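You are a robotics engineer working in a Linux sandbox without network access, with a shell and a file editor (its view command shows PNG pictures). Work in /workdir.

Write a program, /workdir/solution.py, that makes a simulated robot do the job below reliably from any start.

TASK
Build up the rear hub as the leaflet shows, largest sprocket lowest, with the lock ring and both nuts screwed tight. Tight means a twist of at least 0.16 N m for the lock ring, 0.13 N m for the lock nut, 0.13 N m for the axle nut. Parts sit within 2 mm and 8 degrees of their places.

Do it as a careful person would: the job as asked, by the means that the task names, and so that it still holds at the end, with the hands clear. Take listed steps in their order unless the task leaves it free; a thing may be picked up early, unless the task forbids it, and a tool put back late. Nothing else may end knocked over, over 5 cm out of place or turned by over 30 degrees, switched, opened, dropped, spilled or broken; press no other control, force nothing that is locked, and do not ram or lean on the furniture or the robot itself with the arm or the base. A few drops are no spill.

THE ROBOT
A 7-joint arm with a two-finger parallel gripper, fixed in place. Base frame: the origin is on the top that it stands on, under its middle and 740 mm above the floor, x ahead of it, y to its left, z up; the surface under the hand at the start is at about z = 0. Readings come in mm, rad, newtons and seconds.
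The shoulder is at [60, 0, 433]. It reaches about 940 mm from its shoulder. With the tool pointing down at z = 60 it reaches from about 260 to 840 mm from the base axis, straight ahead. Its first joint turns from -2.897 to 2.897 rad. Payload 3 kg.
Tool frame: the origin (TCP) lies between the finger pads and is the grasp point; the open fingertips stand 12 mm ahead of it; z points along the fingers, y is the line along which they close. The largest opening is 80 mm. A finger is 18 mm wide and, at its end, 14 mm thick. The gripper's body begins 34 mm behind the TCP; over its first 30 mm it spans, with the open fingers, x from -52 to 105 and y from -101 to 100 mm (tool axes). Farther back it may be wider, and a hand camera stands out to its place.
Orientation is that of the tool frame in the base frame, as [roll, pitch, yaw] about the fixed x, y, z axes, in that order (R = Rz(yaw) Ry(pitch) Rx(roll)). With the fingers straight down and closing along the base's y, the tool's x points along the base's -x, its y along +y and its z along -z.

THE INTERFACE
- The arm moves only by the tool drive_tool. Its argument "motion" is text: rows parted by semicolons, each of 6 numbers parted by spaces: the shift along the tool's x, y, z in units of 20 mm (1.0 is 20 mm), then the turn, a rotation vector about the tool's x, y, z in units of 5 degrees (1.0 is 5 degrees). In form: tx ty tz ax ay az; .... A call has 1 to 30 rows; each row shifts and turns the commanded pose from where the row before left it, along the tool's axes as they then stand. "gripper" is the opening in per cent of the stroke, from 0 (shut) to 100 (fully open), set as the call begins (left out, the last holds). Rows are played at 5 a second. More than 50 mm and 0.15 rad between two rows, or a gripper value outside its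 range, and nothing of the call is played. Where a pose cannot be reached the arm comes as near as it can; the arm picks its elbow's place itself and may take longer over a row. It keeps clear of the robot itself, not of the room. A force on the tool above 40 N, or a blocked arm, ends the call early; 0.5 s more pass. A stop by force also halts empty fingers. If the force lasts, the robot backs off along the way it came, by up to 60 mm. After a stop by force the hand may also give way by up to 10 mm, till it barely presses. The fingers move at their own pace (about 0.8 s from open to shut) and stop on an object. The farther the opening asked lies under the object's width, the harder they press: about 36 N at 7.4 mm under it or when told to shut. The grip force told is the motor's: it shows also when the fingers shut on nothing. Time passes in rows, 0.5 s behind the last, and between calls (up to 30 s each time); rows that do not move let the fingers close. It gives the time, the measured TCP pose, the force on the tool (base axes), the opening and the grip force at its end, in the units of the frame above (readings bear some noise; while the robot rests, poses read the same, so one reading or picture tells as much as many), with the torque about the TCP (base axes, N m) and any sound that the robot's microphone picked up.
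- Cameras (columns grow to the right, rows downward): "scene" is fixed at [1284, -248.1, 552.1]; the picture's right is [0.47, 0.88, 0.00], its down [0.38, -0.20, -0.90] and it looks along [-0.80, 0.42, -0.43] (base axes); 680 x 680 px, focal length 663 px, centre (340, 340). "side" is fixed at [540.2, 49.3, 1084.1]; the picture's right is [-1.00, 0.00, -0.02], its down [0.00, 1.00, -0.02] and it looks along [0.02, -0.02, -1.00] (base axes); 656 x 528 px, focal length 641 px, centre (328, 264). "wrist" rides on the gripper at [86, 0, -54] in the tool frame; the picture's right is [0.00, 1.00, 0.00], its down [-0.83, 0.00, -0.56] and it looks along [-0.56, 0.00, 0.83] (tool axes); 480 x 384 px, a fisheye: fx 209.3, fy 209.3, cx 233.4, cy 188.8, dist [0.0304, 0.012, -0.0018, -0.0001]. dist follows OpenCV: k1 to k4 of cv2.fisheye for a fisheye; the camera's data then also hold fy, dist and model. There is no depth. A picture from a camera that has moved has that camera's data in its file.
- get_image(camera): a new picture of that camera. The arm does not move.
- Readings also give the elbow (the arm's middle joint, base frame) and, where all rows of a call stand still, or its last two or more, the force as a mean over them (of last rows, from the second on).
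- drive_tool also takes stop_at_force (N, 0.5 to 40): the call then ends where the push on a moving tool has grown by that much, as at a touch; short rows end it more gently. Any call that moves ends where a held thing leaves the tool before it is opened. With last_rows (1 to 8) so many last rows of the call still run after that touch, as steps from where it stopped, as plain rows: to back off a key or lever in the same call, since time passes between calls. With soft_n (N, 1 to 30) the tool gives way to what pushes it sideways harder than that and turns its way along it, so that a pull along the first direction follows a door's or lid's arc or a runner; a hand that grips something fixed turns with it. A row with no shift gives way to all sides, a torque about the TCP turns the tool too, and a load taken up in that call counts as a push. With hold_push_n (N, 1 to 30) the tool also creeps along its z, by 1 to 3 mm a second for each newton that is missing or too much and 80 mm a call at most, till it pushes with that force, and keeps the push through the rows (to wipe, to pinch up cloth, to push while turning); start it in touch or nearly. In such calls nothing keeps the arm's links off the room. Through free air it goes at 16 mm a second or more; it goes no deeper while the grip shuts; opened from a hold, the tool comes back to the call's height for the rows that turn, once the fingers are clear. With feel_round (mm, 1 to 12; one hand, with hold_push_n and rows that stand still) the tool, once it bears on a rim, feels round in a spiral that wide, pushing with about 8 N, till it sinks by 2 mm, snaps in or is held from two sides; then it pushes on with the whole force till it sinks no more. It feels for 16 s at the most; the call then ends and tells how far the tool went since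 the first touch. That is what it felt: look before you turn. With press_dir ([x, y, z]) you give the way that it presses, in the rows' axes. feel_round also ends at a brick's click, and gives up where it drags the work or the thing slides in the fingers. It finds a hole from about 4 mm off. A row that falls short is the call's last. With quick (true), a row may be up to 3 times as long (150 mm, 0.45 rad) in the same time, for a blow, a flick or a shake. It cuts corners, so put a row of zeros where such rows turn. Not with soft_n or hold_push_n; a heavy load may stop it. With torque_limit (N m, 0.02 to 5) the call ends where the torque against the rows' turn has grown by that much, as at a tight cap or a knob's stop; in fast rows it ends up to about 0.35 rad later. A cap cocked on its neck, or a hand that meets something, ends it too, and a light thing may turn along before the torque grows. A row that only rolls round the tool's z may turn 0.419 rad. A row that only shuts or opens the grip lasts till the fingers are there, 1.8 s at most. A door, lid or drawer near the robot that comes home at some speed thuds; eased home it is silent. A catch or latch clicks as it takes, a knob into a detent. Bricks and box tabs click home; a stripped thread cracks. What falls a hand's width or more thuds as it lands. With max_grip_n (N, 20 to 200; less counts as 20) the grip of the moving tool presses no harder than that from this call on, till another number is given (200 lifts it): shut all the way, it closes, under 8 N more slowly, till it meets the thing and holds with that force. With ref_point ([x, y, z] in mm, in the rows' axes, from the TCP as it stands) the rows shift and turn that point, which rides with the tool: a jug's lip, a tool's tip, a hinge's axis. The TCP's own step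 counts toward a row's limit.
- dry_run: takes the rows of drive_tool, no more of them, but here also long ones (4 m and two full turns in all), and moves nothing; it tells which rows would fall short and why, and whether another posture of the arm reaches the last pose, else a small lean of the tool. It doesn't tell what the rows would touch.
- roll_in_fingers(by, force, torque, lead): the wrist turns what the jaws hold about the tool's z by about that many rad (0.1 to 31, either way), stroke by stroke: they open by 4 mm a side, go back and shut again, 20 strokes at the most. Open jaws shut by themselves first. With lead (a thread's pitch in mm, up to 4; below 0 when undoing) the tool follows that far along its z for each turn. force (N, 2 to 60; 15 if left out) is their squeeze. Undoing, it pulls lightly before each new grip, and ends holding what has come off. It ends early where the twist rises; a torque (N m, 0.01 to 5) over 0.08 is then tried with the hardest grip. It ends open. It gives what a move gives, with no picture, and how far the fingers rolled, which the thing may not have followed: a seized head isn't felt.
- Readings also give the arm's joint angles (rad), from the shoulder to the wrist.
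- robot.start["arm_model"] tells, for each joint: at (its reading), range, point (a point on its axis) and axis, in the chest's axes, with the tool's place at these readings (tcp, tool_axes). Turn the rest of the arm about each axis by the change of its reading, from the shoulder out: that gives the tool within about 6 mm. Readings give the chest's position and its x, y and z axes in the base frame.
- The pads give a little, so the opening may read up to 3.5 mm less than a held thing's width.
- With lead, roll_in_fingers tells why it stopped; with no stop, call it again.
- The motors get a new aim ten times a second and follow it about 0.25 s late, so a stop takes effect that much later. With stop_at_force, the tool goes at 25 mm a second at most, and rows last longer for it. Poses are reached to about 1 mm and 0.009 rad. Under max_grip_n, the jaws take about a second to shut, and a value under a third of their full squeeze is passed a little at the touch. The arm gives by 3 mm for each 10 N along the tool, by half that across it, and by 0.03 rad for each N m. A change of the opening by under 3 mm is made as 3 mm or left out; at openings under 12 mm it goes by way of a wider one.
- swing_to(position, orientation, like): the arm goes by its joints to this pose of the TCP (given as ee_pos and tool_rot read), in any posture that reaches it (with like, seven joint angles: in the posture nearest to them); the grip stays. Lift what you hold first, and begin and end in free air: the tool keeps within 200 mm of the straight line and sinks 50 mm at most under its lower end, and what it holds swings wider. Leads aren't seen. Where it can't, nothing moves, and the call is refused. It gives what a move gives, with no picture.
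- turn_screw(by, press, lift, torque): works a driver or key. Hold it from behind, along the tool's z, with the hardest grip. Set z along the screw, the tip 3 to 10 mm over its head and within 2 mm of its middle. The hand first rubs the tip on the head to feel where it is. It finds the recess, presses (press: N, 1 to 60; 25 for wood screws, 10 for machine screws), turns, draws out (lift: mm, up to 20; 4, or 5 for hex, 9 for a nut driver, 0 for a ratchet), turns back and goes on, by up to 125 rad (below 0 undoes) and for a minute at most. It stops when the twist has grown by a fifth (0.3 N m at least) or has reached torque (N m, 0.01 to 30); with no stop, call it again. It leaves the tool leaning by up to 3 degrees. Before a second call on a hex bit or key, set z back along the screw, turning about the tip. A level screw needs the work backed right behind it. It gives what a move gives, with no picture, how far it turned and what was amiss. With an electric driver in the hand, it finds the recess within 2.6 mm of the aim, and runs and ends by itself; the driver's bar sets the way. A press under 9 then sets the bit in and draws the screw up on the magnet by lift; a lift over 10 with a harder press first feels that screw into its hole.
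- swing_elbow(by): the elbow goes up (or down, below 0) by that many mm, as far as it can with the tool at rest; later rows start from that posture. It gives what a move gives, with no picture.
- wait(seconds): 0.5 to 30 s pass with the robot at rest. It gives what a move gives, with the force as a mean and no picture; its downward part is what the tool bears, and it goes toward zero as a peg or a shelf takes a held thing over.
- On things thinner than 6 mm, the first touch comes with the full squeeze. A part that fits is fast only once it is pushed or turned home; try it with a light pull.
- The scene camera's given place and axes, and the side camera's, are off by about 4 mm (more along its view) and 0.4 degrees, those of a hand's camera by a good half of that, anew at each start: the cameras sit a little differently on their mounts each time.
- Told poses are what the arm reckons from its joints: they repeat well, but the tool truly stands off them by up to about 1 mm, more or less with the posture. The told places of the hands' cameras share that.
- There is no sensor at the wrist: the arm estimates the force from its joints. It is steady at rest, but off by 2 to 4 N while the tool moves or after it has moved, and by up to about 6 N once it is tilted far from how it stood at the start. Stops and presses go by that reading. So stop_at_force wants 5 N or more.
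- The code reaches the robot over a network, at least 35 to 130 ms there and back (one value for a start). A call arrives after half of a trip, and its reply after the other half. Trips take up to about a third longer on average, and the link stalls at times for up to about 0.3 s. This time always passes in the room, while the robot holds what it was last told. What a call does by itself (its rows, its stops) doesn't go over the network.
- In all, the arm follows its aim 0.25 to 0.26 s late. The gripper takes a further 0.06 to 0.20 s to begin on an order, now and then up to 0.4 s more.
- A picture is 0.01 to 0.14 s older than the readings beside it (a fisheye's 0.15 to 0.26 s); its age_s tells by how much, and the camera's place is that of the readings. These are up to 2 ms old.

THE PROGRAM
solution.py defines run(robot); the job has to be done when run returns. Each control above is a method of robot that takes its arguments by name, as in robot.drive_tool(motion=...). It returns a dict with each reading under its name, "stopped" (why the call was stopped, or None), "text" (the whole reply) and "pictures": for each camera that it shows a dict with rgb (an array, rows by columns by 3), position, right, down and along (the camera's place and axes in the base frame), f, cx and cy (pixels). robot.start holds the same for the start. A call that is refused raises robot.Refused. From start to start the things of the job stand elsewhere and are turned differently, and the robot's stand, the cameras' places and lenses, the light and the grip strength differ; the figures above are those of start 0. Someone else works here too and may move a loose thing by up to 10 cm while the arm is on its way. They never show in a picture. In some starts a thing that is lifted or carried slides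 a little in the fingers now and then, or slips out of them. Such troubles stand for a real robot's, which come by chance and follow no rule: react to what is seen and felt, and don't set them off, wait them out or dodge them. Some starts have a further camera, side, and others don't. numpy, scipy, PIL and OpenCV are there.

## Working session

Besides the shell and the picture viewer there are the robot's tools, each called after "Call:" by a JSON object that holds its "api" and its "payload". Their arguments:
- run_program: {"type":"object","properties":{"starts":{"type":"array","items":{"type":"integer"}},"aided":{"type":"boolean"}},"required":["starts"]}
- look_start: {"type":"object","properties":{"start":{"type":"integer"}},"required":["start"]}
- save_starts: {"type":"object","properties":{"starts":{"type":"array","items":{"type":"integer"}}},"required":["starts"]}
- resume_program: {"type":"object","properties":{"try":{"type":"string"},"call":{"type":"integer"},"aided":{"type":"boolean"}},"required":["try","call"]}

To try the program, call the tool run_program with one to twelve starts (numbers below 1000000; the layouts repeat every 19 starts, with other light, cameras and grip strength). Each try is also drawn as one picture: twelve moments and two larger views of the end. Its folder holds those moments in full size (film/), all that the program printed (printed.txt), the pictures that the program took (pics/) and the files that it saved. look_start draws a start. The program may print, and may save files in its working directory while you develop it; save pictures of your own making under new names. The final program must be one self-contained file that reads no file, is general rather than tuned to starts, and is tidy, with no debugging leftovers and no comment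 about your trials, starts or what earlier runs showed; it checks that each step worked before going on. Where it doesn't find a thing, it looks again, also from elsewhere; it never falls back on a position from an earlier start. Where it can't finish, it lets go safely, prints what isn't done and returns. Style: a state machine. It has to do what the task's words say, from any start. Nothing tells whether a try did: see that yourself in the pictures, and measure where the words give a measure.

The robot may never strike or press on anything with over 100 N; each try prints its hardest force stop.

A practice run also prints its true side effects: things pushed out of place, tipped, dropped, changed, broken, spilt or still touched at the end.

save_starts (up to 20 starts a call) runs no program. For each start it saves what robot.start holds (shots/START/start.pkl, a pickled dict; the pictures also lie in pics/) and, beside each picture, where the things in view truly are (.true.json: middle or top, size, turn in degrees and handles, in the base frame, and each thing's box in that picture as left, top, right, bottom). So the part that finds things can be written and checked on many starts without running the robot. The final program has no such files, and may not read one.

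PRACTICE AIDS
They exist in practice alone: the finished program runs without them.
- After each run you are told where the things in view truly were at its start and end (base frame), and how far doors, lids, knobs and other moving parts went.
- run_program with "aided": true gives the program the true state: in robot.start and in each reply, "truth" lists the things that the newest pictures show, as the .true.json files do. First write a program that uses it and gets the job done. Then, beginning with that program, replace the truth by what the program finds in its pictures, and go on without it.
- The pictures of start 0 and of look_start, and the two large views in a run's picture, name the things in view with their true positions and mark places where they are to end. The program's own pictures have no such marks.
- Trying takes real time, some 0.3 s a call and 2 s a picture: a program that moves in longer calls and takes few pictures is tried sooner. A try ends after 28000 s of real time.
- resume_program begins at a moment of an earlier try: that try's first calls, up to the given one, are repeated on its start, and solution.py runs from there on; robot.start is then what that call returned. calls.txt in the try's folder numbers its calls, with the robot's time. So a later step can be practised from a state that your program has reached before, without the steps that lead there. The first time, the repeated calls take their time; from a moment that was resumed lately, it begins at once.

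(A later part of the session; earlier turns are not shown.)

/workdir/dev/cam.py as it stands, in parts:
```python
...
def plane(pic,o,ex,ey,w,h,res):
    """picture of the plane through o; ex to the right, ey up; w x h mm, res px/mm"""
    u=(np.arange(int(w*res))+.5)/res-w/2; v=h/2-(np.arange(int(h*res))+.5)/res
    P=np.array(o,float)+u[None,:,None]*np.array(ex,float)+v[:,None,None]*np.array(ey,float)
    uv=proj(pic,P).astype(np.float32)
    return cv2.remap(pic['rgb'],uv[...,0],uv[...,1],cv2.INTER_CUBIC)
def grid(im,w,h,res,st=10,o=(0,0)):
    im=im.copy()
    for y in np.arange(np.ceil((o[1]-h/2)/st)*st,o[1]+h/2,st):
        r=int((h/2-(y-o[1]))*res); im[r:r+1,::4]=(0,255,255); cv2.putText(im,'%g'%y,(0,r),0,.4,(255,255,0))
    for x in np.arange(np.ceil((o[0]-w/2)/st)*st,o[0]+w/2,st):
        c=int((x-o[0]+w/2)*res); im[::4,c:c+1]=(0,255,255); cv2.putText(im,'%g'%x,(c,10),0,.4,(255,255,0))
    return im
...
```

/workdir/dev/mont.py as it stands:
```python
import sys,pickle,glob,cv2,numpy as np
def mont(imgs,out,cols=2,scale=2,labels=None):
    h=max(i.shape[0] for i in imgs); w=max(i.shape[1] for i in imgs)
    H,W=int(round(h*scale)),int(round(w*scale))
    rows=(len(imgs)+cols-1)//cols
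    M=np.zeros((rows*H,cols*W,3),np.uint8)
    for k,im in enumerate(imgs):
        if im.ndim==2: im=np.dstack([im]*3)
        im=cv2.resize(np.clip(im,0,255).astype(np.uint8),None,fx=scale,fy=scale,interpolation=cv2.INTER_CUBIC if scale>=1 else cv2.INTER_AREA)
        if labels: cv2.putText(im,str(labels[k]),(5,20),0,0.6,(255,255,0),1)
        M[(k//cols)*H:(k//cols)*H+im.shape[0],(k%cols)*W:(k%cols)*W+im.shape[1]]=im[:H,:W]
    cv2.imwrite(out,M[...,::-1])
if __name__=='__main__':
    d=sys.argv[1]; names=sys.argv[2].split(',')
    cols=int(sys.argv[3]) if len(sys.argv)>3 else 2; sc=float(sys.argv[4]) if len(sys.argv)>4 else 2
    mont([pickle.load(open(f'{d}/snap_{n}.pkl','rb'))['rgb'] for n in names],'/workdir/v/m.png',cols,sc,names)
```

Call:
{"api": "run_program", "payload": {"starts": [1], "aided": true}}

```text
start 1: the program ran to its end; ended at 190 s after 111 calls; force stops 0; side effects: hub cog28 is still touched; picture: runs/007_start1/film.png
truly, at the start (base frame, mm): spoke guard middle [345.0, 170.0, 71.0], turned 0.0 degrees; twenty-eight tooth sprocket middle [315.0, 120.0, 67.0], turned 0.0 degrees; sprocket spacer middle [630.0, 153.0, 27.0], turned 0.0 degrees; twenty-four tooth sprocket middle [380.0, 73.0, 59.0], turned 0.0 degrees; sprocket spacer middle [705.0, 153.0, 27.0], turned 0.0 degrees; twenty-one tooth sprocket middle [295.0, 33.0, 53.0], turned 0.0 degrees; sprocket spacer middle [780.0, 153.0, 27.0], turned 0.0 degrees; eighteen tooth sprocket middle [390.0, -3.0, 47.0], turned 0.0 degrees; sprocket spacer middle [630.0, 78.0, 27.0], turned 0.0 degrees; sixteen tooth sprocket middle [295.0, -35.0, 43.0], turned 0.0 degrees; sprocket spacer middle [705.0, 78.0, 27.0], turned 0.0 degrees; fourteen tooth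 sprocket middle [390.0, -70.0, 39.0], turned 0.0 degrees; sprocket spacer middle [780.0, 78.0, 27.0], turned 0.0 degrees; twelve tooth sprocket middle [305.0, -85.0, 35.0], turned 0.0 degrees; dust seal middle [688.0, 15.0, 13.0], turned -174.0 degrees; axle sleeve middle [775.0, 0.0, 15.0], turned 0.0 degrees
truly, at the end (base frame, mm): spoke guard middle [523.0, 70.0, 128.0], turned -157.0 degrees; twenty-eight tooth sprocket middle [523.0, 78.0, 162.0], turned -118.0 degrees; sprocket spacer middle [630.0, 153.0, 27.0], turned 0.0 degrees; twenty-four tooth sprocket middle [380.0, 73.0, 59.0], turned 0.0 degrees; sprocket spacer middle [705.0, 153.0, 27.0], turned 0.0 degrees; twenty-one tooth sprocket middle [295.0, 33.0, 53.0], turned 0.0 degrees; sprocket spacer middle [780.0, 153.0, 27.0], turned 0.0 degrees; eighteen tooth sprocket middle [390.0, -3.0, 47.0], turned 0.0 degrees; sprocket spacer middle [630.0, 78.0, 27.0], turned 0.0 degrees; sixteen tooth sprocket middle [295.0, -35.0, 43.0], turned 0.0 degrees; sprocket spacer middle [705.0, 78.0, 27.0], turned 0.0 degrees; fourteen tooth sprocket middle [390.0, -70.0, 39.0], turned 0.0 degrees; sprocket spacer middle [780.0, 78.0, 27.0], turned 0.0 degrees; twelve tooth sprocket middle [305.0, -85.0, 35.0], turned 0.0 degrees; dust seal middle [688.0, 15.0, 13.0], turned -174.0 degrees; axle sleeve middle [775.0, 0.0, 15.0], turned 0.0 degrees
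2.62  -3.32 -23.54] F [5.6, 0.2, 6.2] [0.5, 0.22, 0.71] op 1.5 41.4  []
      ['t: 151.4'] ["joints allow a turn about the tool's z of: [3.316, -3.142]", 'the tool went since the first touch: [-0.9, -2.5, -1.2]']
   TRUE twenty-eight tooth sprocket [  1.  -4. 162.] yaw -138.0 tilt 2 [158.0, 165.0]
 152.2 line [538.1  18.6 163.3] err [ 1.  -1.  -1.7] [-20.24   0.47  13.99] F [4.8, -2.0, -1.1] [0.09, 0.29, 0.25] op 1.5 41.2  []
 153.4 line [547.5  27.6 161.8] err [ 0.43 -0.01 -1.6 ] [-15.43   1.4   16.98] F [4.9, -0.2, 2.8] [-0.05, -0.05, 0.35] op 1.5 40.8  []
 154.5 probe 230 [547.6  27.6 161.5] err [ 0.53 -0.01  7.1 ] [-15.93   2.27  15.99] F [5.0, -1.9, 2.3] [0.0, 0.08, 0.32] op 1.5 41.1 stopped in row 3: the force on the tool changed by as much as was asked; the commanded pos []
   TRUE twenty-eight tooth sprocket [  1.   0. 161.] yaw -126.0 tilt 1 [160.0, 163.0]
 167.6 feel [551.1  23.8 141.7] err [  4.03  -3.81 -19.8 ] [-20.09 -18.16  56.86] F [4.6, -0.5, 4.5] [0.05, 0.03, 0.58] op 1.5 40.7 stopped in row 4: it sank and bears again, or is held from two sides; the commanded pose i []
      ['t: 167.6'] ["joints allow a turn about the tool's z of: [3.316, -3.142]", 'the tool went since the first touch: [3.6, -4.0, -19.7]', 'stopped in row 4: it sank and bears again, or is held from two sides; the commanded pose is now the measured one']
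   TRUE twenty-eight tooth sprocket [  3.  -5. 140.] yaw -124.0 tilt 1 [138.0, 143.0]
 169.2 line [550.8  23.8 164.4] err [-0.3  0.  -0.6] [-3.06 -0.8  -0.01] F [4.7, -1.8, -2.4] [0.09, 0.19, 0.31] op 1.5 40.8  []
 170.2 line [554.8  33.  162.9] err [-0.09 -0.03 -0.5 ] [-4.94 -2.83  3.4 ] F [4.3, -1.7, -0.8] [-0.07, -0.02, 0.2] op 1.5 41.2  []
 171.5 probe 240 [555.   32.9 161.9] err [ 0.11 -0.13  7.5 ] [0.3  0.25 4.4 ] F [4.5, -1.9, 0.9] [0.05, 0.09, 0.16] op 1.5 40.8 stopped in row 4: the force on the tool changed by as much as was asked; the commanded pos []
   TRUE twenty-eight tooth sprocket [  1.   0. 162.] yaw -117.0 tilt 0 [161.0, 163.0]
 188.7 feel [556.6  35.1 161.5] err [ 1.71  2.07 -0.4 ] [  4.94   4.05 -16.6 ] F [5.3, -2.2, 6.1] [0.13, 0.29, 0.14] op 1.5 41.0  []
      ['t: 188.7'] ["joints allow a turn about the tool's z of: [3.316, -3.142]", 'the tool went since the first touch: [1.5, 2.4, -0.5]']
   TRUE twenty-eight tooth sprocket [  4.   4. 162.] yaw -118.0 tilt 1 [160.0, 165.0]
 189.5 line [556.2  35.4 162.5] err [-0.4  0.3 -2.5] [-5.41 -4.44 16.  ] F [5.4, -0.1, -1.4] [0.03, 0.14, 0.3] op 1.5 41.0  []
```

```bash
cd /workdir; grep -v "^ *[0-9.]* \(swing\|line\)" runs/007_start1/printed.txt | sed -e 's/stopped in row/STOP/; s/: the force on the tool.*//; s/"joints allow[^"]*",//' | cut -c1-200 | head -64;  python3 -c "
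import sys; sys.path.insert(0,'dev')
from mont import *; from cam import *
r='007_start1'
o=[]
for n in ('g1','g2','s230'):
    p=L(r,n); o.append(plane(p,[520,75,150],p['right'],-p['down'],180,130,3))
mont(o,'v/m.png',3,1)
"
```

```text
merit 2.7156709453510652
   1.4 grip [412.8 164.5 423. ] err [-0.1  0.2  0. ] [0. 0. 0.] F [0.0, 0.1, 0.0] [-0.01, 0.0, 0.0] op 20.4 0.1  []
  11.5 grip [364.6 169.6 125.6] err [-0.24 -0.4   0.1 ] [-1.49 -3.07  2.54] F [1.4, -0.4, 1.2] [0.13, -0.04, 0.05] op 1.2 41.2  []
   TRUE spoke guard [-175.   94.  171.] yaw 0.0 tilt 90 [104.0, 238.0]
merit 2.6668504084097227
   TRUE spoke guard [  0.  -1. 245.] yaw -155.0 tilt 0 [243.0, 247.0]
   TRUE spoke guard [  0.   0. 165.] yaw -155.0 tilt 0 [164.0, 167.0]
  24.7 probe 0 0 [520.2  17.1 154.4] err [-0.06  0.11  0.  ] [ 1.53 -2.11 -1.47] F [7.3, -1.1, 1.4] [-0.11, 0.03, 0.72] op 1.2 40.3  []
   TRUE spoke guard [  0.  -1. 154.] yaw -155.0 tilt 0 [153.0, 156.0]
  28.8 probe -1 0 [519.9  17.1 158. ] err [0.64 0.11 3.6 ] [ 1.53 -2.12 -2.65] F [7.2, -0.8, 0.6] [0.05, 0.11, 0.6] op 1.2 41.1 STOP 7
   TRUE spoke guard [  0.   0. 158.] yaw -155.0 tilt 0 [157.0, 160.0]
  32.2 probe -2 0 [517.9  16.8 161.3] err [-0.36 -0.19  6.9 ] [ 3.53 -2.11 -1.46] F [7.0, -2.7, -0.5] [0.23, -0.01, 0.74] op 1.2 41.1 STOP 4
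   TRUE spoke guard [ -2.  -1. 162.] yaw -155.0 tilt 1 [160.0, 164.0]
  35.4 probe -3 0 [516.5  17.  161.5] err [-0.76  0.01  7.1 ] [ 3.53 -2.11 -1.46] F [4.4, -0.4, 0.1] [0.25, 0.15, 0.44] op 1.2 40.7 STOP 4
   TRUE spoke guard [ -4.  -1. 162.] yaw -155.0 tilt 1 [160.0, 164.0]
  39.1 probe 1 0 [520.8  17.2 154.3] err [-0.46  0.21 -0.1 ] [ 1.53 -1.11  0.53] F [4.1, -1.4, 0.7] [0.0, 0.25, 0.49] op 1.2 41.3  []
   TRUE spoke guard [  0.   0. 154.] yaw -155.0 tilt 0 [153.0, 156.0]
  42.7 probe 2 0 [522.6  16.8 161.4] err [ 0.34 -0.19  7.  ] [ 2.53 -0.11 -1.47] F [5.7, -1.8, 0.8] [0.17, 0.26, 0.59] op 1.2 41.0 STOP 5
   TRUE spoke guard [  2.  -1. 162.] yaw -155.0 tilt 1 [160.0, 164.0]
  46.4 probe -1 1 [519.6  17.5 154.1] err [ 0.34 -0.49 -0.3 ] [ 1.53 -1.12 -4.65] F [9.5, -2.4, 0.9] [-0.03, 0.1, 0.55] op 1.2 40.9  []
   TRUE spoke guard [  0.   0. 154.] yaw -155.0 tilt 0 [153.0, 156.0]
  50.0 probe -1 2 [519.4  18.7 161.3] err [ 0.14 -0.29  6.9 ] [ 3.53 -1.11 -1.46] F [7.6, -0.2, 1.0] [0.13, 0.07, 0.71] op 1.2 41.4 STOP 5
   TRUE spoke guard [ -1.   1. 162.] yaw -155.0 tilt 1 [160.0, 164.0]
  53.4 probe -1 -1 [518.8  15.7 161.1] err [-0.46 -0.29  6.7 ] [ 4.53 -2.11 -1.46] F [5.4, -1.5, 1.5] [0.25, 0.15, 0.56] op 1.2 41.5 STOP 5
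   TRUE spoke guard [ -1.  -2. 162.] yaw -155.0 tilt 1 [159.0, 164.0]
  57.0 probe -1 -2 [520.1  14.8 160. ] err [ 0.84 -0.19  5.6 ] [ 8.54 -5.09  0.57] F [6.7, 0.2, 2.1] [0.33, 0.11, 0.65] op 1.2 41.3 STOP 7
   TRUE spoke guard [  0.  -3. 161.] yaw -155.0 tilt 2 [158.0, 165.0]
  65.0 feel [521.9  16.9 126. ] err [ -0.36  -0.09 -37.4 ] [46.46  4.59 24.52] F [6.5, -2.2, 1.7] [-0.02, 0.09, 0.7] op 1.2 40.8 STOP 4: it sank and bears again, or is held from two sides; the command
      ['t: 65.0'] [ 'the tool went since the first touch: [-0.7, 0.2, -34.1]', 'STOP 4: it sank and bears again, or is held from two sides; the commanded pose is now the measured one']
   TRUE spoke guard [  0.   0. 129.] yaw -154.0 tilt 3 [124.0, 135.0]
   TRUE spoke guard [  0.   0. 129.] yaw -154.0 tilt 3 [124.0, 134.0]
  67.2 grip [521.8  17.3 125.2] err [-0.1  0.4 -0.8] [-2.89 -4.08 -0.  ] F [7.1, -0.9, -1.4] [0.15, 0.18, 0.72] op 10.2 0.1  []
   TRUE spoke guard [  0.   0. 128.] yaw -154.0 tilt 0 [127.0, 129.0]
merit 2.2433103678393387
  71.0 grip [522.2 -22.4 223.7] err [-0.8   0.64 -0.35] [-2.89 -4.08 -0.  ] F [6.1, 0.0, -0.4] [0.13, 0.14, 0.43] op 20.1 0.0  []
  80.8 grip [333.9 119.6 118.5] err [ 0.33 -0.4   0.17] [ 1.5   2.93 -0.55] F [0.1, 1.8, 2.1] [-0.06, -0.09, 0.16] op 1.5 41.3  []
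merit 2.6427413554273014
   TRUE twenty-eight tooth sprocket [  0.   0. 168.] yaw -155.0 tilt 0 [166.0, 169.0]
  93.2 probe 200 [520.   20.8 161.1] err [0.25 0.38 6.7 ] [ 3.39 -0.01  2.53] F [6.8, -0.7, -0.4] [0.01, 0.19, 0.76] op 1.5 40.2 STOP 4
   TRUE twenty-eight tooth sprocket [  0.   0. 161.] yaw -155.0 tilt 0 [160.0, 162.0]
 109.4 feel [517.2  20.5 139.9] err [ -2.55   0.08 -21.2 ] [ 31.33  -3.54 -28.61] F [5.4, 0.0, 2.8] [-0.02, 0.14, 0.71] op 1.5 41.2 STOP 4: it sank and bears again, or is held from two sides; the comm
      ['t: 109.4'] [ 'the tool went since the first touch: [-2.8, -0.1, -20.4]', 'STOP 4: it sank and bears again, or is held from two sides; the commanded pose is now the measured one']
   TRUE twenty-eight tooth sprocket [  1.   0. 142.] yaw -159.0 tilt 2 [138.0, 145.0]
 113.6 probe 210 [529.   20.9 161.6] err [-0.23 -0.31  7.2 ] [3.34 0.58 0.99] F [4.6, -0.8, 1.0] [-0.03, 0.06, 0.61] op 1.5 40.9 STOP 3
   TRUE twenty-eight tooth sprocket [  1.   0. 162.] yaw -147.0 tilt 0 [161.0, 163.0]
 130.8 feel [533.2  14.9 159.6] err [ 3.97 -6.31 -2.  ] [14.12  2.78 44.99] F [6.7, 2.2, 4.8] [0.59, 0.3, 0.48] op 1.5 40.9  []
      ['t: 130.8'] [ 'the tool went since the first touch: [3.9, -6.2, -2.0]']
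   TRUE twenty-eight tooth sprocket [  2.  -7. 161.] yaw -144.0 tilt 2 [157.0, 166.0]
 134.4 probe 220 [538.   22.3 161.7] err [-0.43 -1.33  7.3 ] [-5.54 -4.13  0.45] F [6.3, -0.5, 1.1] [0.26, 0.08, 0.59] op 1.5 41.0 STOP 3
   TRUE twenty-eight tooth sprocket [  0.  -2. 162.] yaw -136.0 tilt 0 [160.0, 163.0]
 151.4 feel [537.1  19.6 160.1] err [-1.33 -4.03 -1.6 ] [  2.62  -3.32 -23.54] F [5.6, 0.2, 6.2] [0.5, 0.22, 0.71] op 1.5 41.4  []
      ['t: 151.4'] [ 'the tool went since the first touch: [-0.9, -2.5, -1.2]']
   TRUE twenty-eight tooth sprocket [  1.  -4. 162.] yaw -138.0 tilt 2 [158.0, 165.0]
 154.5 probe 230 [547.6  27.6 161.5] err [ 0.53 -0.01  7.1 ] [-15.93   2.27  15.99] F [5.0, -1.9, 2.3] [0.0, 0.08, 0.32] op 1.5 41.1 STOP 3
   TRUE twenty-eight tooth sprocket [  1.   0. 161.] yaw -126.0 tilt 1 [160.0, 163.0]
 167.6 feel [551.1  23.8 141.7] err [  4.03  -3.81 -19.8 ] [-20.09 -18.16  56.86] F [4.6, -0.5, 4.5] [0.05, 0.03, 0.58] op 1.5 40.7 STOP 4: it sank and bears again, or is held from two sides; the comm
      ['t: 167.6'] [ 'the tool went since the first touch: [3.6, -4.0, -19.7]', 'STOP 4: it sank and bears again, or is held from two sides; the commanded pose is now the measured one']
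   TRUE twenty-eight tooth sprocket [  3.  -5. 140.] yaw -124.0 tilt 1 [138.0, 143.0]
 171.5 probe 240 [555.   32.9 161.9] err [ 0.11 -0.13  7.5 ] [0.3  0.25 4.4 ] F [4.5, -1.9, 0.9] [0.05, 0.09, 0.16] op 1.5 40.8 STOP 4
   TRUE twenty-eight tooth sprocket [  1.   0. 162.] yaw -117.0 tilt 0 [161.0, 163.0]
 188.7 feel [556.6  35.1 161.5] err [ 1.71  2.07 -0.4 ] [  4.94   4.05 -16.6 ] F [5.3, -2.2, 6.1] [0.13, 0.29, 0.14] op 1.5 41.0  []
      ['t: 188.7'] [ 'the tool went since the first touch: [1.5, 2.4, -0.5]']
   TRUE twenty-eight tooth sprocket [  4.   4. 162.] yaw -118.0 tilt 1 [160.0, 165.0]
```

View /workdir/v/m.png

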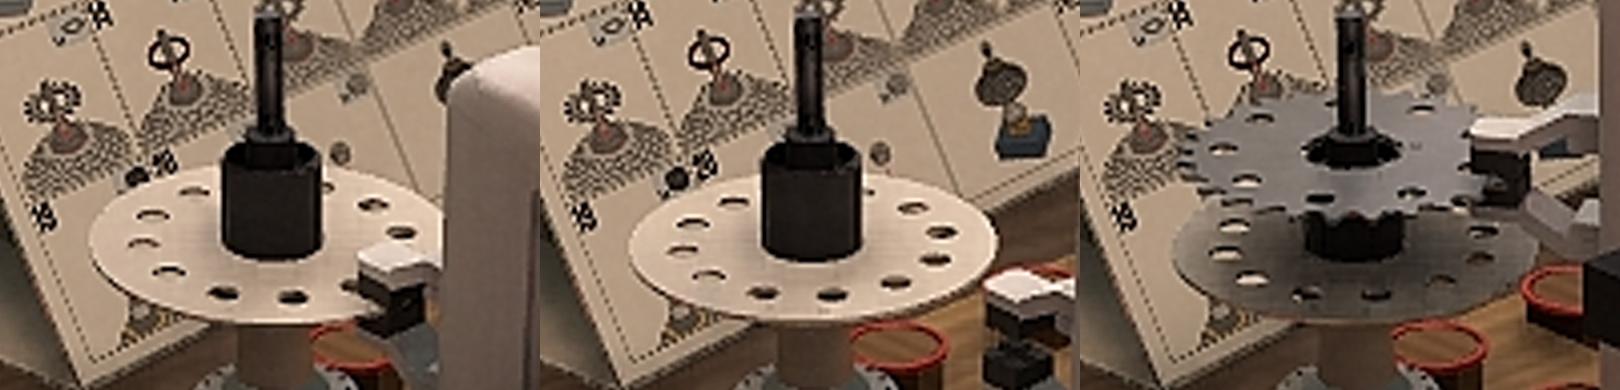

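```bash
cd /workdir; ls runs/007_start1/pics | tail -4; python3 -c "
import sys; sys.path.insert(0,'dev')
from mont import *; from cam import *
r='007_start1'
o=[]
for n in ('g2','s240'):
    p=L(r,n); o.append(grid(plane(p,[520,75,39],[1,0,0],[0,1,0],180,150,3),180,150,3,20))
p=L(r,'t');o.append(grid(plane(p,[520,75,39],[1,0,0],[0,1,0],180,150,3),180,150,3,20))
mont(o,'v/m.png',3,1)
"
```

```text
125_scene.json
125_scene.png
128_side.json
128_side.png
```

View /workdir/v/m.png

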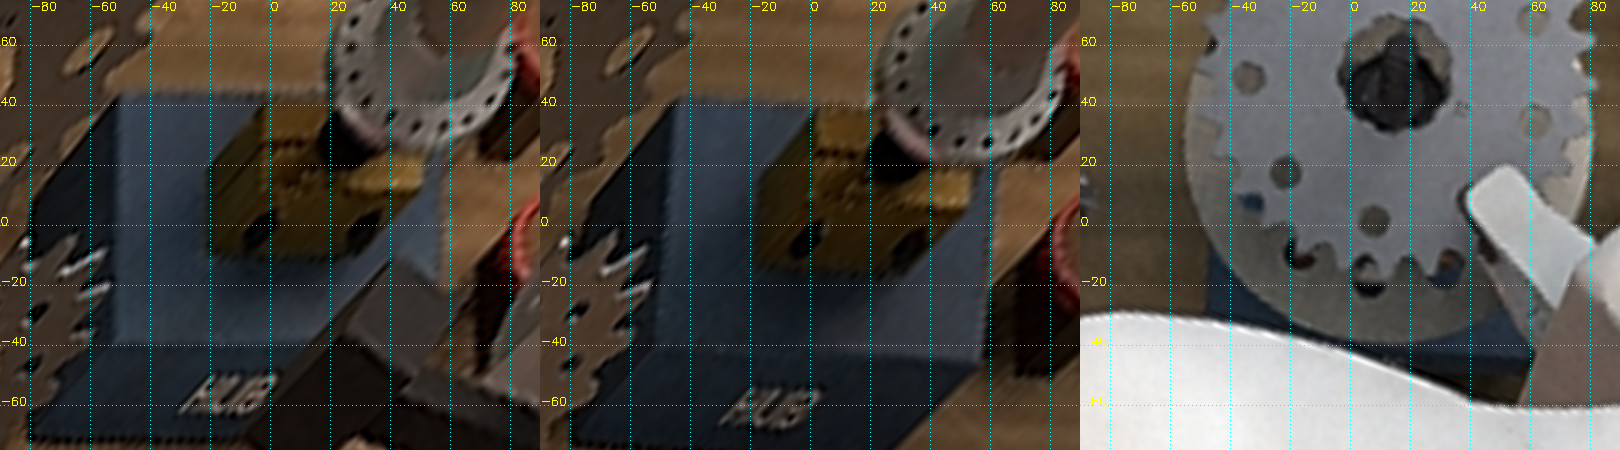

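```bash
cd /workdir; ls; ls src dev runs; cat src/10_math.py
```

```text
dev
pics
runs
shots
solution.py
src
start0
v
dev:
base.py
cam.py
e1.py
e2.py
e3.py
e4.py
kin.py
mont.py
mv.py
t1.py
t2.py
x.py

runs:
003_start0
004_start14
005_start15
006_start14
007_start1

src:
10_math.py
30_arm.py
import itertools

import cv2
import numpy as np
from scipy import ndimage, optimize
from scipy.spatial.transform import Rotation

EX, EY, EZ = np.eye(3)
RNG = np.random.default_rng(1)


class Trouble(Exception):
    """A step did not work; the state machine decides what follows."""


# ---------------------------------------------------------------- geometry

def unit(v):
    v = np.asarray(v, float)
    return v / np.maximum(np.linalg.norm(v, axis=-1, keepdims=True), 1e-12)


def turn(axis, degrees):
    return Rotation.from_rotvec(unit(axis) * np.radians(degrees)).as_matrix()


def rotvec(R):
    return Rotation.from_matrix(R).as_rotvec()


def rotmat(v):
    return Rotation.from_rotvec(v).as_matrix()


def heading(degrees):
    a = np.radians(degrees)
    return np.stack([np.cos(a), np.sin(a), 0 * a], -1)


def angle_between(a, b):
    return float(np.degrees(np.arccos(np.clip(unit(a) @ unit(b), -1, 1))))


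def axes(z, x=None):
    """A rotation with the given z axis and its x axis as near to x as can be."""
    z = unit(z)
    if x is None:
        x = EX if abs(z[0]) < 0.9 else EY
    x = unit(x - z * (z @ x))
    return np.column_stack([x, np.cross(z, x), z])


def pose(p=(0, 0, 0), R=None):
    T = np.eye(4)
    T[:3, 3] = p
    if R is not None:
        T[:3, :3] = R
    return T


def inverse(T):
    return pose(-T[:3, :3].T @ T[:3, 3], T[:3, :3].T)


def apply(T, points):
    return np.asarray(points, float) @ T[:3, :3].T + T[:3, 3]


def shifted(T, by):
    return pose(T[:3, 3] + by, T[:3, :3])


def between(A, B, share):
    """The pose that lies this share of the way from A to B."""
    spin = rotvec(A[:3, :3].T @ B[:3, :3])
    return pose(A[:3, 3] + share * (B[:3, 3] - A[:3, 3]), A[:3, :3] @ rotmat(spin * share))


def gap(A, B):
    """Distance (mm) and angle (rad) between two poses."""
    return (float(np.linalg.norm(A[:3, 3] - B[:3, 3])),
            float(np.linalg.norm(rotvec(A[:3, :3].T @ B[:3, :3]))))


def circle(radius, z=0.0, count=36):
    return heading(np.arange(count) * 360.0 / count) * radius + EZ * z
```

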